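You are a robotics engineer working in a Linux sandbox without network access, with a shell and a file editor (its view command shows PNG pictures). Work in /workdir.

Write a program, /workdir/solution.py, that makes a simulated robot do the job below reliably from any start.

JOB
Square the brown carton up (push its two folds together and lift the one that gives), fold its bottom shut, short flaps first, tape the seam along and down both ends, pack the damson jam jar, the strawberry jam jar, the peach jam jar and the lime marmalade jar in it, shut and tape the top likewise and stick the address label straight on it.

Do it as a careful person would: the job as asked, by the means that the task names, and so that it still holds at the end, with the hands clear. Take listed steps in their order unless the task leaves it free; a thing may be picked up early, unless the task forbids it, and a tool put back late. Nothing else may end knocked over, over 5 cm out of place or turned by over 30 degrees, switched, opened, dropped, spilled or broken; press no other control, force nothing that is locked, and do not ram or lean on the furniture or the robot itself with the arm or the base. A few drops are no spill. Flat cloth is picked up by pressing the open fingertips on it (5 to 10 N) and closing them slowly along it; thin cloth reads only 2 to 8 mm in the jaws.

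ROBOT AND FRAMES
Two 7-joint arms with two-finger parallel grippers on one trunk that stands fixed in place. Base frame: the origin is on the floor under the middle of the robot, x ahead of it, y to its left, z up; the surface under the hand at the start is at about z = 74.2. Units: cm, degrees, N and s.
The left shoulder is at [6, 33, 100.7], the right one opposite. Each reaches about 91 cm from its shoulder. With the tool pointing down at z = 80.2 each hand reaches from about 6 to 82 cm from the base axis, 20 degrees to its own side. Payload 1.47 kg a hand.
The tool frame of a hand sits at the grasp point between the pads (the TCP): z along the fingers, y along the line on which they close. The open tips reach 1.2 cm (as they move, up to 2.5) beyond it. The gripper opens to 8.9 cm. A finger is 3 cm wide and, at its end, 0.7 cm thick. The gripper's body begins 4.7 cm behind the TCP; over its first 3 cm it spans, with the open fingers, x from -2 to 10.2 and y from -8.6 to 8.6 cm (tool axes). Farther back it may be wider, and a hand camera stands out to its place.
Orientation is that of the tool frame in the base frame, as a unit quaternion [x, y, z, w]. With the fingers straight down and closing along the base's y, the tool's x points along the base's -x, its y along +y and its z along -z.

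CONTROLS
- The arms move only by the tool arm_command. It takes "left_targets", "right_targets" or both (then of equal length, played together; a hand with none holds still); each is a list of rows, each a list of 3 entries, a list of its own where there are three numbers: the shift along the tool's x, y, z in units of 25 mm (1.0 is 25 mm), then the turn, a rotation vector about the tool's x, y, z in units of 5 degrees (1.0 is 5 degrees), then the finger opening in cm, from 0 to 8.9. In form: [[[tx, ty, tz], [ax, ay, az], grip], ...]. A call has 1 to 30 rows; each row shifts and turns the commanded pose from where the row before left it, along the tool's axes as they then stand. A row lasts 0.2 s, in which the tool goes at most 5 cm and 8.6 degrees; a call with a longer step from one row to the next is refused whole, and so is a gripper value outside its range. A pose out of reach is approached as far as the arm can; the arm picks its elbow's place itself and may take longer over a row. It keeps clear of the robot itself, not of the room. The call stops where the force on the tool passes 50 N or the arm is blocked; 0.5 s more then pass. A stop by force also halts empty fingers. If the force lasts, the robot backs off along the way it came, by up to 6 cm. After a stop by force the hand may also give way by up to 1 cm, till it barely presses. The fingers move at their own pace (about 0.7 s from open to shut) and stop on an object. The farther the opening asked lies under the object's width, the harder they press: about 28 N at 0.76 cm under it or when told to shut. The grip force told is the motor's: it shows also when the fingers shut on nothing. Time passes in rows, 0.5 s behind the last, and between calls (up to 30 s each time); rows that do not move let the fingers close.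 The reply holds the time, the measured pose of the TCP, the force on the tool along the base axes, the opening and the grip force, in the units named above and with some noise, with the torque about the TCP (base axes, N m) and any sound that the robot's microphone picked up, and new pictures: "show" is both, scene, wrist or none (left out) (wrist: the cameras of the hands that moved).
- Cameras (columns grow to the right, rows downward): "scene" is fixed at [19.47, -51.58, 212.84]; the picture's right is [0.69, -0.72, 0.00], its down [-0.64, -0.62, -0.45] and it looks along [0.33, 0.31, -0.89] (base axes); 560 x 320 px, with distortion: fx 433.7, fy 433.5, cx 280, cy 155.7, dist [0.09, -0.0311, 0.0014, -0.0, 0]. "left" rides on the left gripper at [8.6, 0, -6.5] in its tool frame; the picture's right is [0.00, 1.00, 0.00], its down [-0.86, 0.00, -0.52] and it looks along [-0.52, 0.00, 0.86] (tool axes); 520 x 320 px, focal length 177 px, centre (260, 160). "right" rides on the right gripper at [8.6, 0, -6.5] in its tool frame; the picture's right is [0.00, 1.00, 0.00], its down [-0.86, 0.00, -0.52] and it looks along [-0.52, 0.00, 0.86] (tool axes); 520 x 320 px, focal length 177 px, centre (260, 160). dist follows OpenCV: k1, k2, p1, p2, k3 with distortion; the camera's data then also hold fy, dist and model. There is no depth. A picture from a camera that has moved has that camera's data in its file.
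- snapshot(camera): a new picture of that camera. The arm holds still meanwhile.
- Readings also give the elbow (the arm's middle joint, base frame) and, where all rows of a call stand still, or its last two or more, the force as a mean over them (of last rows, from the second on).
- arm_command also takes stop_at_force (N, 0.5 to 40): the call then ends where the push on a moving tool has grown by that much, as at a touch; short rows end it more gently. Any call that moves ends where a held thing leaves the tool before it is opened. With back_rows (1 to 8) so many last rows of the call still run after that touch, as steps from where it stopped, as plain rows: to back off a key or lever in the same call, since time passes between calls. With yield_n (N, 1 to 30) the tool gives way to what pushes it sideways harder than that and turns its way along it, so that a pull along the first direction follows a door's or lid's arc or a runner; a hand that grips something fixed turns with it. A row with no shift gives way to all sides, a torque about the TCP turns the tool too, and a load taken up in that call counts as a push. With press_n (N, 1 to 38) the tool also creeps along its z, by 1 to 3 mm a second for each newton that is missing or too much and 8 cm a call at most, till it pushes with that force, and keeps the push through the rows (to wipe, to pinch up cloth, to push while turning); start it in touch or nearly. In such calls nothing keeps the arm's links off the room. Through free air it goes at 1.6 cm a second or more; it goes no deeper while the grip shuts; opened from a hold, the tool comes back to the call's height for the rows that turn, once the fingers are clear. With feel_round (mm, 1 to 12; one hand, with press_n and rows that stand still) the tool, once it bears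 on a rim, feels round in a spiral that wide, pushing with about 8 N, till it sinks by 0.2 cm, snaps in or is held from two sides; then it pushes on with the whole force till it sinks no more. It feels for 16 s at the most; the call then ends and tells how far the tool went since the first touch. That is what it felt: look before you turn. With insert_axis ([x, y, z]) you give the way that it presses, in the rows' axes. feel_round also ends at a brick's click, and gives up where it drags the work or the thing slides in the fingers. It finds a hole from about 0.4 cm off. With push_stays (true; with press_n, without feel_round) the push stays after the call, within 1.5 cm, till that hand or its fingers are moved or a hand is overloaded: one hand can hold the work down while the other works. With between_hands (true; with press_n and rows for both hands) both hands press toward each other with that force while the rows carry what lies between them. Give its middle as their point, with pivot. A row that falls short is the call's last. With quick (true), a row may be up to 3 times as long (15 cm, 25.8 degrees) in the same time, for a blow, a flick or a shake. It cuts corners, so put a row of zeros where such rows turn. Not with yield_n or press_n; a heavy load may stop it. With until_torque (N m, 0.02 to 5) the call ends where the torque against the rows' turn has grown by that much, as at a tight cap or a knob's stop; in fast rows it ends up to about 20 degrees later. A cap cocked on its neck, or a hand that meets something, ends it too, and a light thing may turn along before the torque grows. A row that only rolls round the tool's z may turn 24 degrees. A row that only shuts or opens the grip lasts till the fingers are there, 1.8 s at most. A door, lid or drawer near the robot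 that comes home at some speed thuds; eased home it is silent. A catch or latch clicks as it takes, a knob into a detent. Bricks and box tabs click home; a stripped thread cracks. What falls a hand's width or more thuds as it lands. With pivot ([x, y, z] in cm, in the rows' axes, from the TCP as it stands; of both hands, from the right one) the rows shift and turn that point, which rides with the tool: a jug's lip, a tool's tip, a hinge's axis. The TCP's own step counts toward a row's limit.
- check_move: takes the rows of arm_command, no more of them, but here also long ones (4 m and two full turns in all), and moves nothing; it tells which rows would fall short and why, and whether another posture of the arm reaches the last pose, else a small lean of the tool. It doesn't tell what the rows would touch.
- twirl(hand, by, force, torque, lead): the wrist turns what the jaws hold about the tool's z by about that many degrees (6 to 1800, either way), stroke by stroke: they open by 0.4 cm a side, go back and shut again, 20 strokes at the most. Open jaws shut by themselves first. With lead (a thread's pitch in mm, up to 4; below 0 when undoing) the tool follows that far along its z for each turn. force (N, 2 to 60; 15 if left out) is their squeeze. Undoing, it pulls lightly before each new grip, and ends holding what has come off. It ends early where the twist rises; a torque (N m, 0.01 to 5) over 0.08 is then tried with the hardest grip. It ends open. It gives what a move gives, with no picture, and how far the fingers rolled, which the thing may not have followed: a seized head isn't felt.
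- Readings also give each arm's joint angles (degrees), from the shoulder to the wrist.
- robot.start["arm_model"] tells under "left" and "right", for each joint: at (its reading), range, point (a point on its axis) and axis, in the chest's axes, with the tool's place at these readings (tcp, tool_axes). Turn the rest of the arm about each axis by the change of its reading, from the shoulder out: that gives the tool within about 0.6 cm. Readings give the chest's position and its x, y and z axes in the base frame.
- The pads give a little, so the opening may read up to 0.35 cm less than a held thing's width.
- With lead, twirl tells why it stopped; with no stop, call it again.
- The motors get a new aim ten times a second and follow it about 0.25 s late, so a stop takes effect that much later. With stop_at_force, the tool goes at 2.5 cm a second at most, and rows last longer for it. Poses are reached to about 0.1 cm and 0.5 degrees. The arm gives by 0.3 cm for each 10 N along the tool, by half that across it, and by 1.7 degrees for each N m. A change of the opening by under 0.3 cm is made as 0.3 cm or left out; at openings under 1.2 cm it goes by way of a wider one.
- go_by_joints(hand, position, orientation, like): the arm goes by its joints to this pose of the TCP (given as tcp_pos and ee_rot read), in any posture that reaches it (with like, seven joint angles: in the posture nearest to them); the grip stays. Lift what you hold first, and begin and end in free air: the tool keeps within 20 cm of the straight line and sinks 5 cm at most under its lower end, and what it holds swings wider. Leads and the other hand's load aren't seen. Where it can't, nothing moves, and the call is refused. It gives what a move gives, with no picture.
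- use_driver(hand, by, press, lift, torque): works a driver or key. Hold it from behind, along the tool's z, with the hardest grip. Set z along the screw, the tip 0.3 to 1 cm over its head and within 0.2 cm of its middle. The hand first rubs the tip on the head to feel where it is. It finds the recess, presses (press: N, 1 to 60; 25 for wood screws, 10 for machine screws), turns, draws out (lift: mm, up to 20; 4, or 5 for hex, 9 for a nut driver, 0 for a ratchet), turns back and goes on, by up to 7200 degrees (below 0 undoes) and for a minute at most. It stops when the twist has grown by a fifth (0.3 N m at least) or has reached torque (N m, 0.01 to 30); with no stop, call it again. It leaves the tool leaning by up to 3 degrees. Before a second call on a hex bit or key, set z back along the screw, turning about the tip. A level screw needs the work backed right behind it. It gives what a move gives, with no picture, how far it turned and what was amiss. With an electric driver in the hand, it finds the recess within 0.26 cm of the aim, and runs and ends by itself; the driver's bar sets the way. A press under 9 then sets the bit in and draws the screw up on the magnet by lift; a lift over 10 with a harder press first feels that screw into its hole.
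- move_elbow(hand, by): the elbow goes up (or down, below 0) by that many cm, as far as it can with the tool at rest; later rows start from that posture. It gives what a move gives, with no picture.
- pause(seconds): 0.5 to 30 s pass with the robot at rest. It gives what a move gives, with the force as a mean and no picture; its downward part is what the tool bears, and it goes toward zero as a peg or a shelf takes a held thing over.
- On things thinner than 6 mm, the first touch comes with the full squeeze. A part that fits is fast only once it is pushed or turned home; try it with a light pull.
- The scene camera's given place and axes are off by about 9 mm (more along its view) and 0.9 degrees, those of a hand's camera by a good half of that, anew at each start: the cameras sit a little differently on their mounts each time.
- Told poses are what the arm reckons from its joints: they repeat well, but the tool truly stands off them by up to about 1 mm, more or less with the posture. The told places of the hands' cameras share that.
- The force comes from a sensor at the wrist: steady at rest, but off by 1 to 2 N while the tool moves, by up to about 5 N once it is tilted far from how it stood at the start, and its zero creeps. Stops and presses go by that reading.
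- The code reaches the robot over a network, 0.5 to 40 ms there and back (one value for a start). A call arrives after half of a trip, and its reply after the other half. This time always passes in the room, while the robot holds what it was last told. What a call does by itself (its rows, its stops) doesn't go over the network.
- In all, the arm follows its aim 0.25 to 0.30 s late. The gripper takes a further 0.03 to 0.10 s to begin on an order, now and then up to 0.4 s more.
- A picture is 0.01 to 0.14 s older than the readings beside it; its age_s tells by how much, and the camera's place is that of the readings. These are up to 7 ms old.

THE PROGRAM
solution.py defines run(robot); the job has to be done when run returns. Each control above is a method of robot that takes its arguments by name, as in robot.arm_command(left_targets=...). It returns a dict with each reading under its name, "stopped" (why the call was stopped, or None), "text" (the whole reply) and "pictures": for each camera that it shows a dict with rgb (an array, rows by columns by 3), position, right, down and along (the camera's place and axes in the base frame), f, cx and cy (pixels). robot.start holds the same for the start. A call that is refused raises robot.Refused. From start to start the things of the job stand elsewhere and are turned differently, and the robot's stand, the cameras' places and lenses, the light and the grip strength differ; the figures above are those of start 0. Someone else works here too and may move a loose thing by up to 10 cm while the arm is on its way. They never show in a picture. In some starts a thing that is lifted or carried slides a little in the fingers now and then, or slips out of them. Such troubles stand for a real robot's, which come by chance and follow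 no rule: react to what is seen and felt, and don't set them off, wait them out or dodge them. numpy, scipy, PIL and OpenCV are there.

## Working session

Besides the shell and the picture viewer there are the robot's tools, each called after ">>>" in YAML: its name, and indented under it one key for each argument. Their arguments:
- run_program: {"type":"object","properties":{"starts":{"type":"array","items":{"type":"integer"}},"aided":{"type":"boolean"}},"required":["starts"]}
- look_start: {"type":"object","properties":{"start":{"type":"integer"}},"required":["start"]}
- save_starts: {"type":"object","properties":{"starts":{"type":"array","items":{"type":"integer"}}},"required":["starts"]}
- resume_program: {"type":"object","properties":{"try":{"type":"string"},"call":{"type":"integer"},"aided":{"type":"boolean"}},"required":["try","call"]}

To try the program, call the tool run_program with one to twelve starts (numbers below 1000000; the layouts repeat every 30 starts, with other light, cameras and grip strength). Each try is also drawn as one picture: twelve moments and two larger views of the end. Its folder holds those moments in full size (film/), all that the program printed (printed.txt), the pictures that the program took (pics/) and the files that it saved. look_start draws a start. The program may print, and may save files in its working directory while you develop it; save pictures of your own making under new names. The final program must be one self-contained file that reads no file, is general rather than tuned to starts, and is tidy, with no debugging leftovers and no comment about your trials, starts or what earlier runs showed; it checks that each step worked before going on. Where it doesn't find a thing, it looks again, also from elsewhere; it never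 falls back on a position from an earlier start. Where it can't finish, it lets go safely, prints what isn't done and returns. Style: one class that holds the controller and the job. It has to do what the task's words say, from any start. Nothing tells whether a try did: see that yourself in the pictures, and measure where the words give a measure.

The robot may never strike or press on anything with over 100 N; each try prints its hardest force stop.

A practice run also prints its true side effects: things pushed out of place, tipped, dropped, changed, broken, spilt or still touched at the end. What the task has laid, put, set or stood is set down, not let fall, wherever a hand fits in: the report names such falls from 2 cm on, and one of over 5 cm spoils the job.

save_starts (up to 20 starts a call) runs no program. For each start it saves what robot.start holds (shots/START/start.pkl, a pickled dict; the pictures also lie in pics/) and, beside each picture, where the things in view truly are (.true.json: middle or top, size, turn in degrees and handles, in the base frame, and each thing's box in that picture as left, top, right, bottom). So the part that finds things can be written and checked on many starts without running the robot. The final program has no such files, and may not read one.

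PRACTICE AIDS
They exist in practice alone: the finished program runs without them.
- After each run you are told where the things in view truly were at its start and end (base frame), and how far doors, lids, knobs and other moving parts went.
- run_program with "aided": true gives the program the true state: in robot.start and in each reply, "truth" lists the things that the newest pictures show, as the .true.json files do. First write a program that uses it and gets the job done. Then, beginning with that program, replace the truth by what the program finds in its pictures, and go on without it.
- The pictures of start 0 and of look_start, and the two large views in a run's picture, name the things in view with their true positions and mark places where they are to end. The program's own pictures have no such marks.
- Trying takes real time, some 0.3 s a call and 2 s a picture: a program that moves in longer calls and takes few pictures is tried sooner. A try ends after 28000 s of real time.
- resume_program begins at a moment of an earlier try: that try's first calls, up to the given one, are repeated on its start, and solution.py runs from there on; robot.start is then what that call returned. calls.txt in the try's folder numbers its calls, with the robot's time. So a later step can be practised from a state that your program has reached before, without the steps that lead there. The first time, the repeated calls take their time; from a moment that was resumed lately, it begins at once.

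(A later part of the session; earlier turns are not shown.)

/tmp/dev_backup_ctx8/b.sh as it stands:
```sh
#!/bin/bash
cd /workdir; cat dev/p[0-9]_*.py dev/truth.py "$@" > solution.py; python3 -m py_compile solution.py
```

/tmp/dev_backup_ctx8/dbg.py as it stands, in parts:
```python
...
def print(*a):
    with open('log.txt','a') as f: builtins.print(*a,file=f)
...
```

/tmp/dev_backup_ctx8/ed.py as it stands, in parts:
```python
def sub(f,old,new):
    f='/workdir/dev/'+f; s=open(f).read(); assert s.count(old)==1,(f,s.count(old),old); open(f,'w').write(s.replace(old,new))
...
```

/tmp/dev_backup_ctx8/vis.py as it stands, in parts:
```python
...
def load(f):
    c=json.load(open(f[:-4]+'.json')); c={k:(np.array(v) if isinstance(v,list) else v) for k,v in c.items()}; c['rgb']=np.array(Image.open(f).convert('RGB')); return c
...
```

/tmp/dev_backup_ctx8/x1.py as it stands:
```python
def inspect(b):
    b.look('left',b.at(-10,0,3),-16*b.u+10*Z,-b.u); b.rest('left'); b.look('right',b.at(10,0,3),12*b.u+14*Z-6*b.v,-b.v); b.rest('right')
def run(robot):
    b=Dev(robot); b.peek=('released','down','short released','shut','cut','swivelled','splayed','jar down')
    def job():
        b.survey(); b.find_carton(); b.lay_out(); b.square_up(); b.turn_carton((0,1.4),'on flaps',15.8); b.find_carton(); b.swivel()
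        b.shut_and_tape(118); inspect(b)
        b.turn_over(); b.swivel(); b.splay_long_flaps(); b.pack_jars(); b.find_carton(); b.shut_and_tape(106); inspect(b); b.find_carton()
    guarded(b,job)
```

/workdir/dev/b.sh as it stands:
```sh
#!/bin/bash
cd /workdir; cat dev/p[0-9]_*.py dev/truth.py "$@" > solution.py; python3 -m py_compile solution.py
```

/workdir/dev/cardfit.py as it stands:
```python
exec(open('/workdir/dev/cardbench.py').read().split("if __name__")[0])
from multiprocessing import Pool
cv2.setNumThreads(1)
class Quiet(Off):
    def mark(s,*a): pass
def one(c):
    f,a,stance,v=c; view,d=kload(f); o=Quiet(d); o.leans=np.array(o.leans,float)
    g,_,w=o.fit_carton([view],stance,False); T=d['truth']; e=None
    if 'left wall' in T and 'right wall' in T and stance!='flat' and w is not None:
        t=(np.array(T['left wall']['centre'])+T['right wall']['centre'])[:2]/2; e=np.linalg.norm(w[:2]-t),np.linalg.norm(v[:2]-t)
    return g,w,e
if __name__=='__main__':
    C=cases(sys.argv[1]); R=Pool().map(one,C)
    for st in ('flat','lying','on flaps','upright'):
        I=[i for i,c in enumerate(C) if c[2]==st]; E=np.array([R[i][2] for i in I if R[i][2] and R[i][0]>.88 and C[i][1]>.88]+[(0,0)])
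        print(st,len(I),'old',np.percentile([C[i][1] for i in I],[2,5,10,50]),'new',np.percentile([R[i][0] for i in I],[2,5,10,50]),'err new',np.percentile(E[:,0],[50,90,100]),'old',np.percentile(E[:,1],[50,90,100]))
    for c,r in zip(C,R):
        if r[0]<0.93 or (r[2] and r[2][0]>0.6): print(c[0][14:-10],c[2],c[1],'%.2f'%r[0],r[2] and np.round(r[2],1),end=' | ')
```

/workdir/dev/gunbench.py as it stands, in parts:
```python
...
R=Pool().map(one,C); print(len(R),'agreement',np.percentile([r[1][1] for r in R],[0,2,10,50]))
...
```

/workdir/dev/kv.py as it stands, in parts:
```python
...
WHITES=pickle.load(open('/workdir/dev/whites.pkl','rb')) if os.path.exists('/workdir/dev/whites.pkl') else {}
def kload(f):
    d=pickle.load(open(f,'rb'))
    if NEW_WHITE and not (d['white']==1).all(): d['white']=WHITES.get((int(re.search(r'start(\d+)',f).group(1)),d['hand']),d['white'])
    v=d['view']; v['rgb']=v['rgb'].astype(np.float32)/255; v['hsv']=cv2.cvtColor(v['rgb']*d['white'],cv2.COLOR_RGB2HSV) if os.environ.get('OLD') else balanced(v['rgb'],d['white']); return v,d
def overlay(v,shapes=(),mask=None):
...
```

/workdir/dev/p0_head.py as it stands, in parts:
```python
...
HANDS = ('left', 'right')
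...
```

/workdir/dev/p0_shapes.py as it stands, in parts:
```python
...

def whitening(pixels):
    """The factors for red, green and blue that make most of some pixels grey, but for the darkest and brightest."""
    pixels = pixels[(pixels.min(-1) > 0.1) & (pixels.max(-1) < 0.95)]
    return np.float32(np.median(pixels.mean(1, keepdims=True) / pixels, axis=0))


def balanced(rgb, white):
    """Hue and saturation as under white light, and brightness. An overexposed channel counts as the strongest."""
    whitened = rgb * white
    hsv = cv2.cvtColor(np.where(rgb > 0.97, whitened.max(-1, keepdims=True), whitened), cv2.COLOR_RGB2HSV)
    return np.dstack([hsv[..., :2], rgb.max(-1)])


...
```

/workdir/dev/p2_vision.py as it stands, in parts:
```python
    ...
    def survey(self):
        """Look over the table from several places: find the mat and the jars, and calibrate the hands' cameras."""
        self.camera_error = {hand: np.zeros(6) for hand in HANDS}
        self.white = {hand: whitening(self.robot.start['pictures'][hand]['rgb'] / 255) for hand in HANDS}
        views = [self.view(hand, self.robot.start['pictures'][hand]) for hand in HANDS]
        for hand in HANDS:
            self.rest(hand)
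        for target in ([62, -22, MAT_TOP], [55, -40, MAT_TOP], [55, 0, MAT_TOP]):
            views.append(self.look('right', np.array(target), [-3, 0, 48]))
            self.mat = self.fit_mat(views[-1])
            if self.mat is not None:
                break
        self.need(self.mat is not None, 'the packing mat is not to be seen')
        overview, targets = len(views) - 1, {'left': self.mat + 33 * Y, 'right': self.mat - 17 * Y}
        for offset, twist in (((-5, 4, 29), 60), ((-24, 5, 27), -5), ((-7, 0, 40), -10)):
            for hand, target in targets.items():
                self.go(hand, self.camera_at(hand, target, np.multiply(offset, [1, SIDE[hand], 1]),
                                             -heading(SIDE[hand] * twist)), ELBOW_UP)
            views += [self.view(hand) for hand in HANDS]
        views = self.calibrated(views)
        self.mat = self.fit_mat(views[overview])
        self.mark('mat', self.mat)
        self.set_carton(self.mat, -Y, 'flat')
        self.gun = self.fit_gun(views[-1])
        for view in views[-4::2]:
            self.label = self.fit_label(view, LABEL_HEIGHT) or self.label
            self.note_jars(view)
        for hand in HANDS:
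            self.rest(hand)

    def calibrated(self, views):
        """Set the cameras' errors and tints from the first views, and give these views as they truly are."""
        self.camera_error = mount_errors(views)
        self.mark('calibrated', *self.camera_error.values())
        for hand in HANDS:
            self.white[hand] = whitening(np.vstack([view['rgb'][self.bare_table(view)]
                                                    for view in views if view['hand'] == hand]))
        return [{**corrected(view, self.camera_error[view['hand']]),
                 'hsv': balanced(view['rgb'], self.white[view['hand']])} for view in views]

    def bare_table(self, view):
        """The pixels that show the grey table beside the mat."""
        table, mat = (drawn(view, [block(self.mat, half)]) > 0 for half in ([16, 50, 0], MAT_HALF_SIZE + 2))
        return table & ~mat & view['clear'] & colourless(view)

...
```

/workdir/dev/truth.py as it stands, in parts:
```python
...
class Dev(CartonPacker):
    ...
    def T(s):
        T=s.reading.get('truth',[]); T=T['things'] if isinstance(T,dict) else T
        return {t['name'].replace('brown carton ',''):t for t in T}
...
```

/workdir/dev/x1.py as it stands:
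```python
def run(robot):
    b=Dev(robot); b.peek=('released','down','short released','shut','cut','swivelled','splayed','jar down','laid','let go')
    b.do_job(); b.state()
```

```bash
cd /workdir && cat > /tmp/p90.py <<'E'
import glob,pickle,numpy as np,re
from multiprocessing import Pool
def one(f):
    d=pickle.load(open(f,'rb')); return np.percentile(d['view']['rgb'].max(-1),[90,97])/255
F=sorted(glob.glob('/workdir/runs/0[89]*/k*.pkl')); R=np.array(Pool().map(one,F,50)); print(len(F))
print(np.percentile(R,[0,0.5,1,2,5,10,25,50,75],axis=0).T.round(2))
o=np.argsort(R[:,0]); print([(F[i][14:-4],R[i].round(2).tolist()) for i in o if '292' not in F[i]][:30])
E
python3 /tmp/p90.py; cat dev/jarbench.py dev/gunbench.py dev/tapebench.py dev/lidbench.py | head -90
```

```text
4035
[[0.35 0.41 0.5  0.58 0.64 0.69 0.78 0.85 0.91]
 [0.45 0.51 0.58 0.71 0.77 0.82 0.89 0.94 0.98]]
[('083_start205/k308_right', [0.48, 0.58]), ('083_start205/k337_right', [0.49, 0.58]), ('083_start205/k395_right', [0.49, 0.67]), ('083_start205/k366_right', [0.5, 0.65]), ('093_start277/k330_right', [0.51, 0.73]), ('090_start264/k431_right', [0.51, 0.56]), ('090_start263/k346_right', [0.52, 0.65]), ('083_start205/k078_right', [0.52, 0.66]), ('083_start204/k393_right', [0.53, 0.65]), ('093_start277/k360_right', [0.53, 0.76]), ('083_start205/k281_right', [0.53, 0.69]), ('090_start261/k390_right', [0.53, 0.89]), ('085_start211/k014_left', [0.53, 0.65]), ('083_start205/k352_left', [0.54, 0.73]), ('093_start277/k390_right', [0.54, 0.73]), ('090_start263/k377_right', [0.54, 0.64]), ('095_start298/k333_right', [0.54, 0.67]), ('095_start295/k402_right', [0.55, 0.69]), ('080_start178/k384_right', [0.55, 0.93]), ('083_start205/k320_right', [0.55, 0.72]), ('083_start205/k288_right', [0.55, 0.72]), ('083_start205/k301_right',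 [0.55, 0.72]), ('093_start277/k285_right', [0.55, 0.71]), ('088_start252/k356_right', [0.55, 0.63]), ('080_start173/k369_right', [0.55, 0.73]), ('083_start205/k085_right', [0.56, 0.72]), ('095_start295/k369_right', [0.56, 0.69]), ('090_start263/k330_right', [0.56, 0.84]), ('090_start267/k401_left', [0.56, 0.8]), ('090_start267/k338_right', [0.56, 0.7])]
exec(open('/workdir/dev/kv.py').read())
import os
class Q(Off):
    def mark(s,tag,*v): s.last=v
def cases(pattern):
    for run in sorted(glob.glob('/workdir/runs/'+pattern)):
        if not os.path.exists(run+'/states.pkl'): continue
        S={}
        with open(run+'/states.pkl','rb') as f:
            while True:
                try: n,s=pickle.load(f); S[n]=s
                except Exception: break
        lines=open(run+'/log.txt').read().split('\n'); ns={int(l.split()[0]) for l in lines if ' fit ' in l and 'jar' in l}
        for k in sorted(glob.glob(run+'/k*.pkl')):
            n=int(os.path.basename(k)[1:4])
            if n>20 and n in ns and n in S: yield k,S[n]
def setup(k,s):
    v,d=kload(k); o=Q(); o.__dict__.update(s); o.reading={}; return o,v,d
if __name__=='__main__':
    res=[]; W=len(sys.argv)>2
    for k,s in cases(sys.argv[1]):
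        o,v,d=setup(k,s)
        for name in JARS:
            if name in o.packed: continue
            p=o.fit_jar(v,name); t=d['truth'].get(name); t=np.array(t['centre']) if t else None
            px=project(v,t) if t is not None else None
            inside=t is not None and 170<px[0]<350 and 60<px[1]<215
            res.append((k[14:],name,p,t,inside,o.last[1]))
    pickle.dump(res,open('/tmp/jarres.pkl','wb'))
    err=np.array([np.linalg.norm((p-t)[:2]) for _,_,p,t,_,_ in res if p is not None and t is not None])
    print(len(res),'fits',len(err),'err pct',np.percentile(err,[50,90,97,100]))
    for k,name,p,t,inside,a in res:
        if p is None and inside: print('miss ',k,name[:5],t,'%.2f'%a)
        if p is not None and (t is None or np.linalg.norm((p-t)[:2])>0.9): print('WRONG',k,name[:5],p,t,'%.2f'%a)
exec(open('/workdir/dev/jarbench.py').read().split("if __name__")[0])
from multiprocessing import Pool
cv2.setNumThreads(1)
C=[]
for run in sorted(glob.glob('/workdir/runs/'+sys.argv[1])):
    if not os.path.exists(run+'/log.txt'): continue
    for l in open(run+'/log.txt'):
        if ' gun in hand [' in l:
            f=run+'/k%03d_right.pkl'%int(l.split()[0])
            if os.path.exists(f): C.append((f,np.array(l[l.index('[')+1:l.index(']')].split(),float),float(l.split()[-1])))
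def one(c):
    v,d=kload(c[0]); o=Q(); o.view=lambda h:v; o.pose=lambda h:d['pose']; ok=o.find_gun_in_hand(); return ok,o.last
R=Pool().map(one,C); print(len(R),'agreement',np.percentile([r[1][1] for r in R],[0,2,10,50]))
for c,r in zip(C,R):
    if not r[0] or r[1][1]<0.92: print(c[0][14:],c[1],c[2],r)
exec(open('/workdir/dev/jarbench.py').read().split("if __name__")[0])
res=[]
for run in sorted(glob.glob('/workdir/runs/'+sys.argv[1])):
    if not os.path.exists(run+'/states.pkl'): continue
    S={}
    with open(run+'/states.pkl','rb') as f:
        while True:
            try: n,s=pickle.load(f); S[n]=s
            except Exception: break
    ks={int(os.path.basename(k)[1:4]):k for k in glob.glob(run+'/k*.pkl')}
    for l in open(run+'/log.txt'):
        w=l.split()
        if len(w)>2 and w[1]=='tape' and w[2].startswith('['):
            n=int(w[0]); old=np.array(l[l.index('[')+1:l.index(']')].split(),float)
            if n not in S: continue
            k=ks[max(m for m in ks if m<=n)]
            o,v,d=setup(k,S[n]); near=np.linalg.norm((v['place']-o.middle)[:2])<12
            if len(old)==7: st=[(s,LID) for s in range(-9,10,3)]
            elif near or n-max(m for m in ks if m<=n)>2: continue
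            else: st=[(-SIDE[d['hand']]*(HALF_LENGTH+CARD),LID-x) for x in (1,2,3)]
            def at(s,t,h,c):
                col,row=project(v,o.at(s,t,h)); return cv2.getRectSubPix(v['hsv'][...,c],(3,3),(col,row)).mean()
            sat=[min(at(s,t,h,1) for t in(-.5,.5))-min(at(s,t,h,1) for t in(-5.2,5.2)) for s,h in st]
            val=[min(at(s,t,h,2) for t in(-.5,.5))/min(at(s,t,h,2) for t in(-5.2,5.2)) for s,h in st]
            res.append((min(val),min(sat),min(old),len(st),k[14:]))
print(len(res))
for r in sorted(res)[:14]: print('%.2f %.2f %.2f %d %s'%r)
print('by saturation')
for r in sorted(res,key=lambda r:r[1])[:16]: print('%.2f %.2f %.2f %d %s'%r)
exec(open('/workdir/dev/cardbench.py').read().split("if __name__")[0])
class Rec(Off):
    def mark(s,tag,*a): s.last=a
rows={n:[] for n in JARS}
for f,a,stance,v in cases(sys.argv[1]):
    if stance!='upright' or a<0.88: continue
    view,d=kload(f)
    if d['box'][3][1,0]>20 or d['box'][3][1,1]>-10: continue
    o=Rec(d); o.possible_stances=set(); o.set_carton(v,heading(v[2]),stance)
    for n in JARS:
        T=d['truth'].get(n); inside=None
        if T is not None:
```

```bash
cd /workdir && python3 - <<'E'
exec(open('dev/ed.py').read())
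sub('p0_shapes.py','''def whitening(pixels):
    """The factors for red, green and blue that make most of some pixels grey, but for the darkest and brightest."""
    pixels = pixels[(pixels.min(-1) > 0.1) & (pixels.max(-1) < 0.95)]
    return np.float32(np.median(pixels.mean(1, keepdims=True) / pixels, axis=0))


def balanced(rgb, white):
    """Hue and saturation as under white light, and brightness. An overexposed channel counts as the strongest."""
''','''def whitening(rgb, grey):
    """The factors for red, green and blue that make most of the pixels `grey` grey, and brighten dark pictures."""
    pixels = rgb[grey & (rgb.min(-1) > 0.1) & (rgb.max(-1) < 0.95)]
    tint = np.median(pixels.mean(1, keepdims=True) / pixels, axis=0)
    return np.float32(tint / tint.mean() * max(1, 0.8 / np.percentile(rgb.max(-1), 90)))


def balanced(rgb, white):
    """Hue, saturation and brightness as under good white light. An overexposed channel counts as the strongest."""
''')
sub('p0_shapes.py',"rgb.max(-1)])","rgb.max(-1) * white.mean()])")
sub('p2_vision.py',"['rgb'] / 255) for hand in HANDS}","['rgb'] / 255, True) for hand in HANDS}")
sub('p2_vision.py','''            self.white[hand] = whitening(np.vstack([view['rgb'][self.bare_table(view)]
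                                                    for view in views if view['hand'] == hand]))
''','''            own = [view for view in views if view['hand'] == hand]
            self.white[hand] = whitening(np.array([view['rgb'] for view in own]),
                                         np.array([self.bare_table(view) for view in own]))
''')
sub('kv.py',"    v=d['view'];","""    st=int(re.search(r'start(\\d+)',f).group(1))
    if int(re.search(r'runs/(\\d+)_',f).group(1))<=95 and (st,d['hand']) in LEVELS: d['white']=np.float32(d['white']/d['white'].mean()*max(1,float(os.environ.get('G',0.8))/LEVELS[st,d['hand']][2]))
    v=d['view'];""")
sub('kv.py',"def kload(f):","LEVELS=pickle.load(open('/workdir/dev/levels.pkl','rb'))\ndef kload(f):")
E
grep -n "whitening" dev/p*.py dev/truth.py
for G in 0.01 0.8; do echo G=$G; G=$G python3 dev/cardfit.py '09[345]*'; echo; done
```

```text
dev/p0_shapes.py:94:def whitening(rgb, grey):
dev/p2_vision.py:48:        self.white = {hand: whitening(self.robot.start['pictures'][hand]['rgb'] / 255, True) for hand in HANDS}
dev/p2_vision.py:81:            self.white[hand] = whitening(np.array([view['rgb'] for view in own]),
G=0.01
flat 60 old [0.95 0.96 0.96 0.96] new [0.95 0.96 0.96 0.96] err new [0. 0. 0.] old [0. 0. 0.]
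lying 39 old [0.93 0.93 0.94 0.96] new [0.93 0.93 0.94 0.96] err new [0.2  0.36 0.74] old [0.2  0.36 0.77]
on flaps 129 old [0.64 0.68 0.75 0.97] new [0.64 0.68 0.72 0.97] err new [0.13 0.26 0.39] old [0.13 0.26 0.39]
upright 201 old [0.93 0.94 0.94 0.96] new [0.93 0.94 0.94 0.96] err new [0.14 0.23 0.33] old [0.14 0.24 0.32]
093_start270/k256 lying 0.92 0.92 [0.2 0.2] | 093_start270/k561 upright 0.93 0.93 [0.2 0.2] | 093_start270/k604 upright 0.92 0.92 [0.2 0.1] | 095_start292/k077 on flaps 0.68 0.68 [0.1 0.1] | 095_start292/k079 on flaps 0.69 0.69 [0.1 0.1] | 095_start292/k081 on flaps 0.67 0.66 [0.1 0.1] | 095_start292/k083 on flaps 0.7 0.70 [0.4 0.4] | 095_start292/k089 on flaps 0.73 0.72 [0.1 0.1] | 095_start292/k091 on flaps 0.76 0.76 [0.1 0.1] | 095_start292/k093 on flaps 0.65 0.64 [0.1 0.1] | 095_start292/k095 on flaps 0.64 0.63 [0.5 0.6] | 095_start292/k101 on flaps 0.69 0.69 [0.1 0.1] | 095_start292/k103 on flaps 0.64 0.64 [0.1 0.1] | 095_start292/k105 on flaps 0.95 0.71 [0.1 0. ] | 095_start292/k112 on flaps 0.68 0.67 [0.2 0.1] | 095_start292/k114 on flaps 0.71 0.70 [0.1 0.1] | 095_start292/k116 on flaps 0.5 0.49 [1.1 1.1] | 095_start292/k118 on flaps 0.61 0.61 [0.1 0.1] | 095_start294/k263 lying 0.96 0.96 [0.7 0.8] | 095_start295/k682 upright 0.93 0.93 [0. 0.] | 
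G=0.8
flat 60 old [0.95 0.96 0.96 0.96] new [0.95 0.96 0.96 0.96] err new [0. 0. 0.] old [0. 0. 0.]
lying 39 old [0.93 0.93 0.94 0.96] new [0.93 0.93 0.94 0.96] err new [0.2  0.37 0.74] old [0.2  0.36 0.77]
on flaps 129 old [0.64 0.68 0.75 0.97] new [0.91 0.94 0.95 0.97] err new [0.13 0.26 0.39] old [0.13 0.26 0.39]
upright 201 old [0.93 0.94 0.94 0.96] new [0.93 0.94 0.94 0.96] err new [0.14 0.23 0.33] old [0.14 0.24 0.32]
093_start270/k256 lying 0.92 0.92 [0.2 0.2] | 093_start270/k561 upright 0.93 0.93 [0.2 0.2] | 093_start270/k604 upright 0.92 0.92 [0.2 0.1] | 095_start292/k083 on flaps 0.7 0.89 [0.2 0.4] | 095_start292/k095 on flaps 0.64 0.89 [0.3 0.6] | 095_start292/k116 on flaps 0.5 0.84 [0.2 1.1] | 095_start294/k263 lying 0.96 0.96 [0.7 0.8] | 095_start295/k682 upright 0.93 0.93 [0. 0.] | 
```

```bash
cd /workdir && for G in 0.01 0.8; do echo "== G=$G"; for p in '0[6-9]*start2[019][1258]' '0[6-9]*start1[57][138]' '0[6-9]*start2[357][279]'; do G=$G python3 dev/jarbench.py "$p" | cut -c1-150 | head -12;  G=$G python3 dev/gunbench.py "$p" | cut -c1-170 | head -5; G=$G python3 dev/tapebench.py "$p" | sed -n '1,3p;17,18p'; done; done
```

```text
== G=0.01
21 agreement [0.95 0.96 0.97 0.98]
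095_start295/k507_right.pkl [61.3   0.86 -1.11] 0.98 (np.False_, (array([61.25,  0.86, -1.13]), np.float64(0.9823305748154775)))
109 fits 63 err pct [0.18 0.62 1.54 1.58]
miss  075_start158/k379_right.pkl peach [ 55.8 -20.2  78. ] 0.00
miss  075_start158/k383_left.pkl peach [ 55.8 -20.2  78. ] 0.00
WRONG 075_start178/k022_right.pkl lime  [68.   -7.17 77.1 ] [67.8 -8.7 77.1] 0.88
miss  076_start171/k308_left.pkl straw [53.1 12.2 77.1] 0.00
WRONG 076_start178/k022_right.pkl lime  [67.96 -7.16 77.1 ] [67.8 -8.7 77.1] 0.91
miss  076_start178/k563_right.pkl lime  [67.8 -8.7 77.1] 0.00
WRONG 080_start178/k022_right.pkl lime  [67.97 -7.13 77.1 ] [67.8 -8.7 77.1] 0.90
miss  080_start178/k362_right.pkl lime  [67.8 -8.7 77.1] 0.00
25 agreement [0.97 0.97 0.98 0.98]
39
0.05 0.17 0.17 7 076_start178/k255_right.pkl
0.08 0.27 0.26 7 076_start178/k313_right.pkl
1.00 0.00 0.00 3 076_start178/k257_right.pkl
1.02 0.00 0.00 3 076_start178/k315_right.pkl
138 fits 84 err pct [0.15 0.35 0.92 5.65]
miss  085_start239/k318_right.pkl straw [42.   2.2 77.1] 0.00
miss  085_start239/k318_right.pkl lime  [50.9 -1.8 77.1] 0.00
WRONG 085_start239/k347_left.pkl lime  [46.83 -5.72 77.1 ] [50.9 -1.8 77.1] 0.71
WRONG 088_start252/k022_right.pkl straw [54.93  5.75 77.1 ] [55.7  6.3 77.1] 0.95
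WRONG 088_start252/k310_right.pkl straw [55.62  8.5  77.1 ] [55.7  6.3 77.1] 0.85
miss  090_start257/k305_right.pkl straw [48.9  4.5 77.1] 0.00
miss  093_start272/k313_right.pkl lime  [64.8  1.8 77.1] 0.00
26 agreement [0.95 0.95 0.96 0.98]
39
1.02 0.32 0.32 7 093_start277/k539_right.pkl
1.03 0.48 0.28 3 085_start239/k539_left.pkl
1.02 0.32 0.32 7 093_start277/k539_right.pkl
1.04 0.33 0.33 7 093_start277/k213_right.pkl
== G=0.8
21 agreement [0.95 0.96 0.97 0.98]
095_start295/k507_right.pkl [61.3   0.86 -1.11] 0.98 (np.False_, (array([61.25,  0.86, -1.13]), np.float64(0.9823305748154775)))
109 fits 63 err pct [0.18 0.62 1.54 1.58]
miss  075_start158/k379_right.pkl peach [ 55.8 -20.2  78. ] 0.00
miss  075_start158/k383_left.pkl peach [ 55.8 -20.2  78. ] 0.00
WRONG 075_start178/k022_right.pkl lime  [68.   -7.17 77.1 ] [67.8 -8.7 77.1] 0.88
miss  076_start171/k308_left.pkl straw [53.1 12.2 77.1] 0.00
WRONG 076_start178/k022_right.pkl lime  [67.96 -7.16 77.1 ] [67.8 -8.7 77.1] 0.91
miss  076_start178/k563_right.pkl lime  [67.8 -8.7 77.1] 0.00
WRONG 080_start178/k022_right.pkl lime  [67.97 -7.13 77.1 ] [67.8 -8.7 77.1] 0.90
miss  080_start178/k362_right.pkl lime  [67.8 -8.7 77.1] 0.00
25 agreement [0.97 0.97 0.98 0.98]
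39
0.05 0.17 0.17 7 076_start178/k255_right.pkl
0.08 0.27 0.26 7 076_start178/k313_right.pkl
1.00 0.00 0.00 3 076_start178/k257_right.pkl
1.02 0.00 0.00 3 076_start178/k315_right.pkl
138 fits 83 err pct [0.14 0.32 0.86 2.21]
miss  085_start239/k318_right.pkl straw [42.   2.2 77.1] 0.00
miss  085_start239/k318_right.pkl lime  [50.9 -1.8 77.1] 0.00
WRONG 088_start252/k022_right.pkl straw [54.94  5.74 77.1 ] [55.7  6.3 77.1] 0.95
WRONG 088_start252/k310_right.pkl straw [55.61  8.5  77.1 ] [55.7  6.3 77.1] 0.85
miss  090_start257/k305_right.pkl straw [48.9  4.5 77.1] 0.00
miss  093_start272/k313_right.pkl lime  [64.8  1.8 77.1] 0.00
26 agreement [0.95 0.95 0.96 0.98]
39
1.02 0.32 0.32 7 093_start277/k539_right.pkl
1.03 0.48 0.28 3 085_start239/k539_left.pkl
1.02 0.32 0.32 7 093_start277/k539_right.pkl
1.04 0.33 0.33 7 093_start277/k213_right.pklTraceback (most recent call last):
  File "/workdir/dev/jarbench.py", line 21, in <module>
    for k,s in cases(sys.argv[1]):
               ~~~~~^^^^^^^^^^^^^
  File "/workdir/dev/jarbench.py", line 13, in cases
    lines=open(run+'/log.txt').read().split('\n'); ns={int(l.split()[0]) for l in lines if ' fit ' in l and 'jar' in l}
          ~~~~^^^^^^^^^^^^^^^^
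FileNotFoundError: [Errno 2] No such file or directory: '/workdir/runs/086_start211/log.txt'
Traceback (most recent call last):
  File "/workdir/dev/tapebench.py", line 11, in <module>
    for l in open(run+'/log.txt'):
             ~~~~^^^^^^^^^^^^^^^^
FileNotFoundError: [Errno 2] No such file or directory: '/workdir/runs/086_start211/log.txt'
Traceback (most recent call last):
  File "/workdir/dev/jarbench.py", line 21, in <module>
    for k,s in cases(sys.argv[1]):
               ~~~~~^^^^^^^^^^^^^
  File "/workdir/dev/jarbench.py", line 13, in cases
    lines=open(run+'/log.txt').read().split('\n'); ns={int(l.split()[0]) for l in lines if ' fit ' in l and 'jar' in l}
          ~~~~^^^^^^^^^^^^^^^^
FileNotFoundError: [Errno 2] No such file or directory: '/workdir/runs/086_start211/log.txt'
Traceback (most recent call last):
  File "/workdir/dev/tapebench.py", line 11, in <module>
    for l in open(run+'/log.txt'):
             ~~~~^^^^^^^^^^^^^^^^
FileNotFoundError: [Errno 2] No such file or directory: '/workdir/runs/086_start211/log.txt'
```

```bash
cd /workdir && for G in 0.01 0.8; do echo "== G=$G"; for p in '0[6-9]*start2[019][1258]' '0[6-9]*start1[57][138]' '0[6-9]*start2[357][279]'; do G=$G python3 dev/lidbench.py "$p" | cut -c1-220 | head -12; G=$G python3 dev/cardfit.py "$p" | cut -c1-900; echo; done; done
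```

```text
== G=0.01
damson jam jar 26 0 0 
  weakest [(0.7, 0.2, '083_start205/k320'), (0.71, 0.1, '095_start298/k392'), (0.71, 0.2, '083_start205/k349')] worst err [(0.7, 0.2, '083_start205/k320'), (0.71, 0.2, '083_start205/k349')] 
  strongest false [] 
  unknown in the middle []
strawberry jam jar 21 5 0 
  weakest [(0.83, 0.1, '083_start205/k407'), (0.83, 0.3, '083_start205/k349'), (0.83, 0.3, '095_start298/k362')] worst err [(0.83, 0.3, '083_start205/k349'), (0.83, 0.3, '095_start298/k362')] 
  strongest false [(0.04, '085_start211/k313'), (0.04, '083_start202/k323'), (0.03, '095_start298/k346')] 
  unknown in the middle []
peach jam jar 16 10 0 
  weakest [(0.74, 0.1, '087_start211/k356'), (0.76, 0.1, '087_start211/k363'), (0.77, 0.2, '085_start211/k341')] worst err [(0.79, 0.9, '085_start211/k371'), (0.77, 0.8, '085_start211/k363')] 
  strongest false [(0.38, '083_start202/k337'), (0.36, '085_start211/k327'), (0.28, '095_start295/k351')] 
  unknown in the middle []
flat 21 old [0.96 0.96 0.96 0.96] new [0.96 0.96 0.96 0.96] err new [0. 0. 0.] old [0. 0. 0.]
lying 11 old [0.94 0.94 0.94 0.95] new [0.94 0.94 0.94 0.95] err new [0.18 0.3  0.32] old [0.17 0.32 0.33]
on flaps 45 old [0.6  0.64 0.66 0.96] new [0.6  0.63 0.65 0.96] err new [0.15 0.26 0.29] old [0.15 0.26 0.31]
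upright 58 old [0.93 0.93 0.94 0.95] new [0.93 0.93 0.94 0.96] err new [0.11 0.24 0.3 ] old [0.11 0.26 0.3 ]
095_start292/k077 on flaps 0.68 0.68 [0.1 0.1] | 095_start292/k079 on flaps 0.69 0.69 [0.1 0.1] | 095_start292/k081 on flaps 0.67 0.66 [0.1 0.1] | 095_start292/k083 on flaps 0.7 0.70 [0.4 0.4] | 095_start292/k089 on flaps 0.73 0.72 [0.1 0.1] | 095_start292/k091 on flaps 0.76 0.76 [0.1 0.1] | 095_start292/k093 on flaps 0.65 0.64 [0.1 0.1] | 095_start292/k095 on flaps 0.64 0.63 [0.5 0.6] | 095_start292/k101 on flaps 0.69 0.69 [0.1 0.1] | 095_start292/k103 on flaps 0.64 0.64 [0.1 0.1] | 095_start292/k105 on flaps 0.95 0.71 [0.1 0. ] | 095_start292/k112 on flaps 0.68 0.67 [0.2 0.1] | 095_start292/k114 on flaps 0.71 0.70 [0.1 0.1] | 095_start292/k116 on flaps 0.5 0.49 [1.1 1.1] | 095_start292/k118 on flaps 0.61 0.61 [0.1 0.1] | 095_start295/k682 upright 0.93 0.93 [0. 0.] | 

damson jam jar 24 1 0 
  weakest [(0.65, 0.1, '075_start158/k418'), (0.67, 0.1, '075_start158/k340'), (0.67, 0.1, '075_start158/k369')] worst err [(0.75, 0.3, '080_start178/k374'), (0.67, 0.2, '075_start158/k326')] 
  strongest false [(0.0, '076_start171/k319')] 
  unknown in the middle []
strawberry jam jar 19 6 0 
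  weakest [(0.81, 0.1, '075_start158/k418'), (0.82, 0.1, '075_start158/k340'), (0.82, 0.2, '075_start158/k369')] worst err [(0.82, 0.2, '075_start158/k369'), (0.85, 0.2, '076_start178/k589')] 
  strongest false [(0.06, '080_start173/k324'), (0.05, '076_start178/k532'), (0.04, '080_start178/k331')] 
  unknown in the middle []
peach jam jar 13 12 0 
  weakest [(0.76, 0.4, '075_start158/k418'), (0.77, 0.3, '075_start158/k369'), (0.79, 0.1, '076_start178/k575')] worst err [(0.76, 0.4, '075_start158/k418'), (0.77, 0.3, '075_start158/k369')] 
  strongest false [(0.4, '080_start173/k338'), (0.34, '080_start178/k374'), (0.34, '076_start171/k366')] 
  unknown in the middle []
flat 22 old [0.96 0.96 0.96 0.97] new [0.96 0.96 0.96 0.97] err new [0. 0. 0.] old [0. 0. 0.]
lying 12 old [0.94 0.95 0.95 0.96] new [0.94 0.95 0.95 0.96] err new [0.11 0.17 0.17] old [0.11 0.18 0.18]
on flaps 48 old [0.94 0.95 0.96 0.97] new [0.95 0.95 0.95 0.97] err new [0.11 0.18 0.25] old [0.11 0.19 0.23]
upright 73 old [0.77 0.77 0.78 0.95] new [0.77 0.77 0.78 0.96] err new [0.1  0.18 0.23] old [0.09 0.17 0.22]
075_start178/k320 upright 0.8 0.79 [1.4 1.4] | 075_start178/k322 upright 0.79 0.80 [1.5 1.4] | 075_start178/k324 upright 0.78 0.78 [0.6 0.7] | 075_start178/k326 upright 0.77 0.77 [0.4 0.4] | 075_start178/k332 upright 0.8 0.80 [1.5 1.4] | 075_start178/k334 upright 0.78 0.78 [1.3 1.2] | 075_start178/k336 upright 0.77 0.78 [0.8 0.5] | 075_start178/k338 upright 0.77 0.77 [0.2 0.3] | 075_start178/k344 upright 0.8 0.79 [1.4 1.5] | 075_start178/k346 upright 0.79 0.79 [1.2 1.3] | 075_start178/k348 upright 0.78 0.78 [0.4 0.4] | 075_start178/k350 upright 0.77 0.77 [0.4 0.4] | 075_start178/k356 upright 0.8 0.80 [1.4 1.5] | 075_start178/k358 upright 0.79 0.81 [1.6 1.4] | 075_start178/k360 upright 0.77 0.78 [0.8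 0.2] | 075_start178/k362 upright 0.77 0.77 [0.3 0.2] | 

damson jam jar 38 0 0 
  weakest [(0.67, 0.1, '088_start252/k397'), (0.67, 0.2, '088_start252/k322'), (0.67, 0.2, '088_start252/k339')] worst err [(0.67, 0.2, '088_start252/k322'), (0.67, 0.2, '088_start252/k339')] 
  strongest false [] 
  unknown in the middle []
strawberry jam jar 31 7 0 
  weakest [(0.82, 0.1, '088_start252/k368'), (0.82, 0.1, '088_start252/k397'), (0.83, 0.1, '088_start252/k339')] worst err [(0.86, 0.3, '085_start239/k390'), (0.86, 0.3, '093_start279/k339')] 
  strongest false [(0.07, '090_start259/k345'), (0.06, '090_start257/k318'), (0.06, '085_start239/k330')] 
  unknown in the middle []
peach jam jar 24 14 0 
  weakest [(0.71, 0.2, '093_start279/k355'), (0.73, 0.1, '093_start279/k370'), (0.75, 0.1, '093_start277/k403')] worst err [(0.79, 0.3, '085_start239/k390'), (0.79, 0.3, '090_start257/k393')] 
  strongest false [(0.38, '093_start277/k343'), (0.38, '090_start257/k333'), (0.36, '093_start279/k339')] 
  unknown in the middle []
flat 22 old [0.95 0.95 0.96 0.96] new [0.95 0.95 0.96 0.96] err new [0. 0. 0.] old [0. 0. 0.]
lying 14 old [0.94 0.95 0.95 0.96] new [0.94 0.94 0.95 0.96] err new [0.21 0.39 0.48] old [0.21 0.4  0.47]
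on flaps 42 old [0.93 0.94 0.94 0.97] new [0.93 0.94 0.94 0.97] err new [0.14 0.22 0.28] old [0.13 0.22 0.29]
upright 76 old [0.93 0.94 0.94 0.96] new [0.93 0.93 0.95 0.96] err new [0.12 0.23 0.28] old [0.12 0.23 0.28]
088_start252/k078 on flaps 0.93 0.93 [0. 0.] | 088_start252/k282 upright 0.93 0.93 [0.1 0.1] | 088_start252/k437 upright 0.93 0.93 [0.3 0.3] | 088_start252/k544 upright 0.93 0.93 [0.1 0.1] | 088_start252/k585 upright 0.9 0.90 [0.1 0.1] | 

== G=0.8
damson jam jar 26 0 0 
  weakest [(0.73, 0.0, '085_start211/k313'), (0.73, 0.0, '095_start295/k384'), (0.73, 0.1, '085_start211/k327')] worst err [(0.73, 0.2, '095_start295/k321'), (0.73, 0.2, '095_start298/k362')] 
  strongest false [] 
  unknown in the middle []
strawberry jam jar 21 5 0 
  weakest [(0.84, 0.3, '095_start298/k362'), (0.84, 0.3, '095_start298/k392'), (0.85, 0.0, '085_start211/k327')] worst err [(0.84, 0.3, '095_start298/k362'), (0.84, 0.3, '095_start298/k392')] 
  strongest false [(0.04, '085_start211/k313'), (0.04, '083_start202/k323'), (0.03, '095_start298/k346')] 
  unknown in the middle []
peach jam jar 16 10 0 
  weakest [(0.74, 0.1, '087_start211/k356'), (0.76, 0.1, '087_start211/k363'), (0.77, 0.2, '085_start211/k341')] worst err [(0.79, 0.9, '085_start211/k371'), (0.77, 0.8, '085_start211/k363')] 
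  strongest false [(0.38, '083_start202/k337'), (0.36, '085_start211/k327'), (0.32, '083_start205/k349')] 
  unknown in the middle []
flat 21 old [0.96 0.96 0.96 0.96] new [0.96 0.96 0.96 0.97] err new [0. 0. 0.] old [0. 0. 0.]
lying 11 old [0.94 0.94 0.94 0.95] new [0.94 0.94 0.94 0.96] err new [0.18 0.31 0.35] old [0.17 0.32 0.33]
on flaps 45 old [0.6  0.64 0.66 0.96] new [0.88 0.9  0.95 0.97] err new [0.15 0.26 0.29] old [0.14 0.26 0.31]
upright 58 old [0.93 0.93 0.94 0.95] new [0.93 0.93 0.94 0.96] err new [0.11 0.24 0.3 ] old [0.11 0.26 0.3 ]
095_start292/k083 on flaps 0.7 0.89 [0.2 0.4] | 095_start292/k095 on flaps 0.64 0.89 [0.3 0.6] | 095_start292/k116 on flaps 0.5 0.84 [0.2 1.1] | 095_start295/k682 upright 0.93 0.93 [0. 0.] | 

damson jam jar 24 1 0 
  weakest [(0.7, 0.1, '075_start158/k418'), (0.71, 0.0, '075_start158/k326'), (0.71, 0.1, '075_start158/k340')] worst err [(0.75, 0.3, '080_start178/k374'), (0.71, 0.2, '080_start173/k324')] 
  strongest false [(0.0, '076_start171/k319')] 
  unknown in the middle []
strawberry jam jar 19 6 0 
  weakest [(0.83, 0.1, '080_start178/k403'), (0.84, 0.1, '075_start158/k418'), (0.84, 0.1, '076_start178/k546')] worst err [(0.85, 0.2, '075_start158/k369'), (0.85, 0.2, '076_start178/k589')] 
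  strongest false [(0.06, '080_start173/k324'), (0.05, '076_start178/k532'), (0.05, '075_start158/k326')] 
  unknown in the middle []
peach jam jar 13 12 0 
  weakest [(0.79, 0.1, '076_start178/k575'), (0.79, 0.1, '076_start178/k607'), (0.79, 0.1, '080_start178/k382')] worst err [(0.8, 0.3, '075_start158/k369'), (0.79, 0.2, '075_start158/k418')] 
  strongest false [(0.4, '080_start173/k338'), (0.4, '075_start158/k340'), (0.34, '080_start178/k374')] 
  unknown in the middle []
flat 22 old [0.96 0.96 0.96 0.97] new [0.96 0.96 0.96 0.97] err new [0. 0. 0.] old [0. 0. 0.]
lying 12 old [0.94 0.95 0.95 0.96] new [0.94 0.95 0.95 0.96] err new [0.11 0.17 0.21] old [0.11 0.18 0.18]
on flaps 48 old [0.94 0.95 0.96 0.97] new [0.95 0.95 0.95 0.97] err new [0.11 0.17 0.25] old [0.11 0.19 0.23]
upright 73 old [0.77 0.77 0.78 0.95] new [0.77 0.77 0.78 0.96] err new [0.09 0.17 0.23] old [0.09 0.17 0.22]
075_start178/k320 upright 0.8 0.79 [1.4 1.4] | 075_start178/k322 upright 0.79 0.80 [1.5 1.4] | 075_start178/k324 upright 0.78 0.78 [0.6 0.7] | 075_start178/k326 upright 0.77 0.77 [0.4 0.4] | 075_start178/k332 upright 0.8 0.80 [1.5 1.4] | 075_start178/k334 upright 0.78 0.78 [1.3 1.2] | 075_start178/k336 upright 0.77 0.78 [0.8 0.5] | 075_start178/k338 upright 0.77 0.77 [0.2 0.3] | 075_start178/k344 upright 0.8 0.79 [1.4 1.5] | 075_start178/k346 upright 0.79 0.79 [1.2 1.3] | 075_start178/k348 upright 0.78 0.78 [0.4 0.4] | 075_start178/k350 upright 0.77 0.77 [0.4 0.4] | 075_start178/k356 upright 0.8 0.80 [1.4 1.5] | 075_start178/k358 upright 0.79 0.81 [1.6 1.4] | 075_start178/k360 upright 0.77 0.78 [0.8 0.2] | 075_start178/k362 upright 0.77 0.77 [0.3 0.2] | 

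damson jam jar 38 0 0 
  weakest [(0.7, 0.1, '088_start252/k397'), (0.7, 0.2, '088_start252/k322'), (0.7, 0.2, '088_start252/k339')] worst err [(0.7, 0.2, '088_start252/k322'), (0.7, 0.2, '088_start252/k339')] 
  strongest false [] 
  unknown in the middle []
strawberry jam jar 31 7 0 
  weakest [(0.84, 0.1, '088_start252/k368'), (0.84, 0.1, '088_start252/k397'), (0.84, 0.1, '093_start277/k343')] worst err [(0.86, 0.3, '085_start239/k390'), (0.86, 0.3, '093_start279/k339')] 
  strongest false [(0.07, '090_start259/k345'), (0.06, '090_start257/k318'), (0.06, '085_start239/k330')] 
  unknown in the middle []
peach jam jar 24 14 0 
  weakest [(0.71, 0.2, '093_start279/k355'), (0.73, 0.1, '093_start279/k370'), (0.76, 0.1, '093_start277/k373')] worst err [(0.79, 0.3, '085_start239/k390'), (0.79, 0.3, '090_start257/k393')] 
  strongest false [(0.41, '093_start277/k343'), (0.38, '090_start257/k333'), (0.36, '093_start279/k339')] 
  unknown in the middle []
flat 22 old [0.95 0.95 0.96 0.96] new [0.95 0.95 0.96 0.96] err new [0. 0. 0.] old [0. 0. 0.]
lying 14 old [0.94 0.95 0.95 0.96] new [0.94 0.95 0.95 0.96] err new [0.21 0.4  0.48] old [0.21 0.4  0.47]
on flaps 42 old [0.93 0.94 0.94 0.97] new [0.94 0.94 0.94 0.97] err new [0.14 0.22 0.28] old [0.13 0.22 0.29]
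upright 76 old [0.93 0.94 0.94 0.96] new [0.93 0.93 0.95 0.96] err new [0.12 0.24 0.28] old [0.12 0.23 0.28]
088_start252/k282 upright 0.93 0.93 [0.1 0.1] | 088_start252/k544 upright 0.93 0.93 [0.1 0.1] | 088_start252/k585 upright 0.9 0.91 [0.1 0.1] | 
```

```bash
cd /workdir && dev/b.sh dev/x1.py; cat dev/t.sh; df -h /workdir | tail -1
```

```text
#!/bin/bash
# troubles and milestones of the last n runs
cd /workdir; date; for R in $(ls -d runs/* | tail -${1:-1}); do echo "== $R $(grep -c DONE $R/log.txt) steps; $(tail -1 $R/calls.txt | cut -d' ' -f1-3)"; grep -E "TROUBLE|!!|label on lid" $R/log.txt | grep -v "row 1'\]" | sed -E 's/ L\[.*//; s/; the commanded pose is now the measured one//; s/out of reach, approached as far as the arm can//' | awk '{k=$0; gsub(/[-0-9.]+/,"",k); if (k!=p) print; else n++; p=k} END{if(n)print "  (+" n " alike)"}' | cut -c1-${2:-200} | head -${3:-12}; tail -1 $R/printed.txt | cut -c1-100; done
/dev/vda        252G   12G   70G  15% /
```

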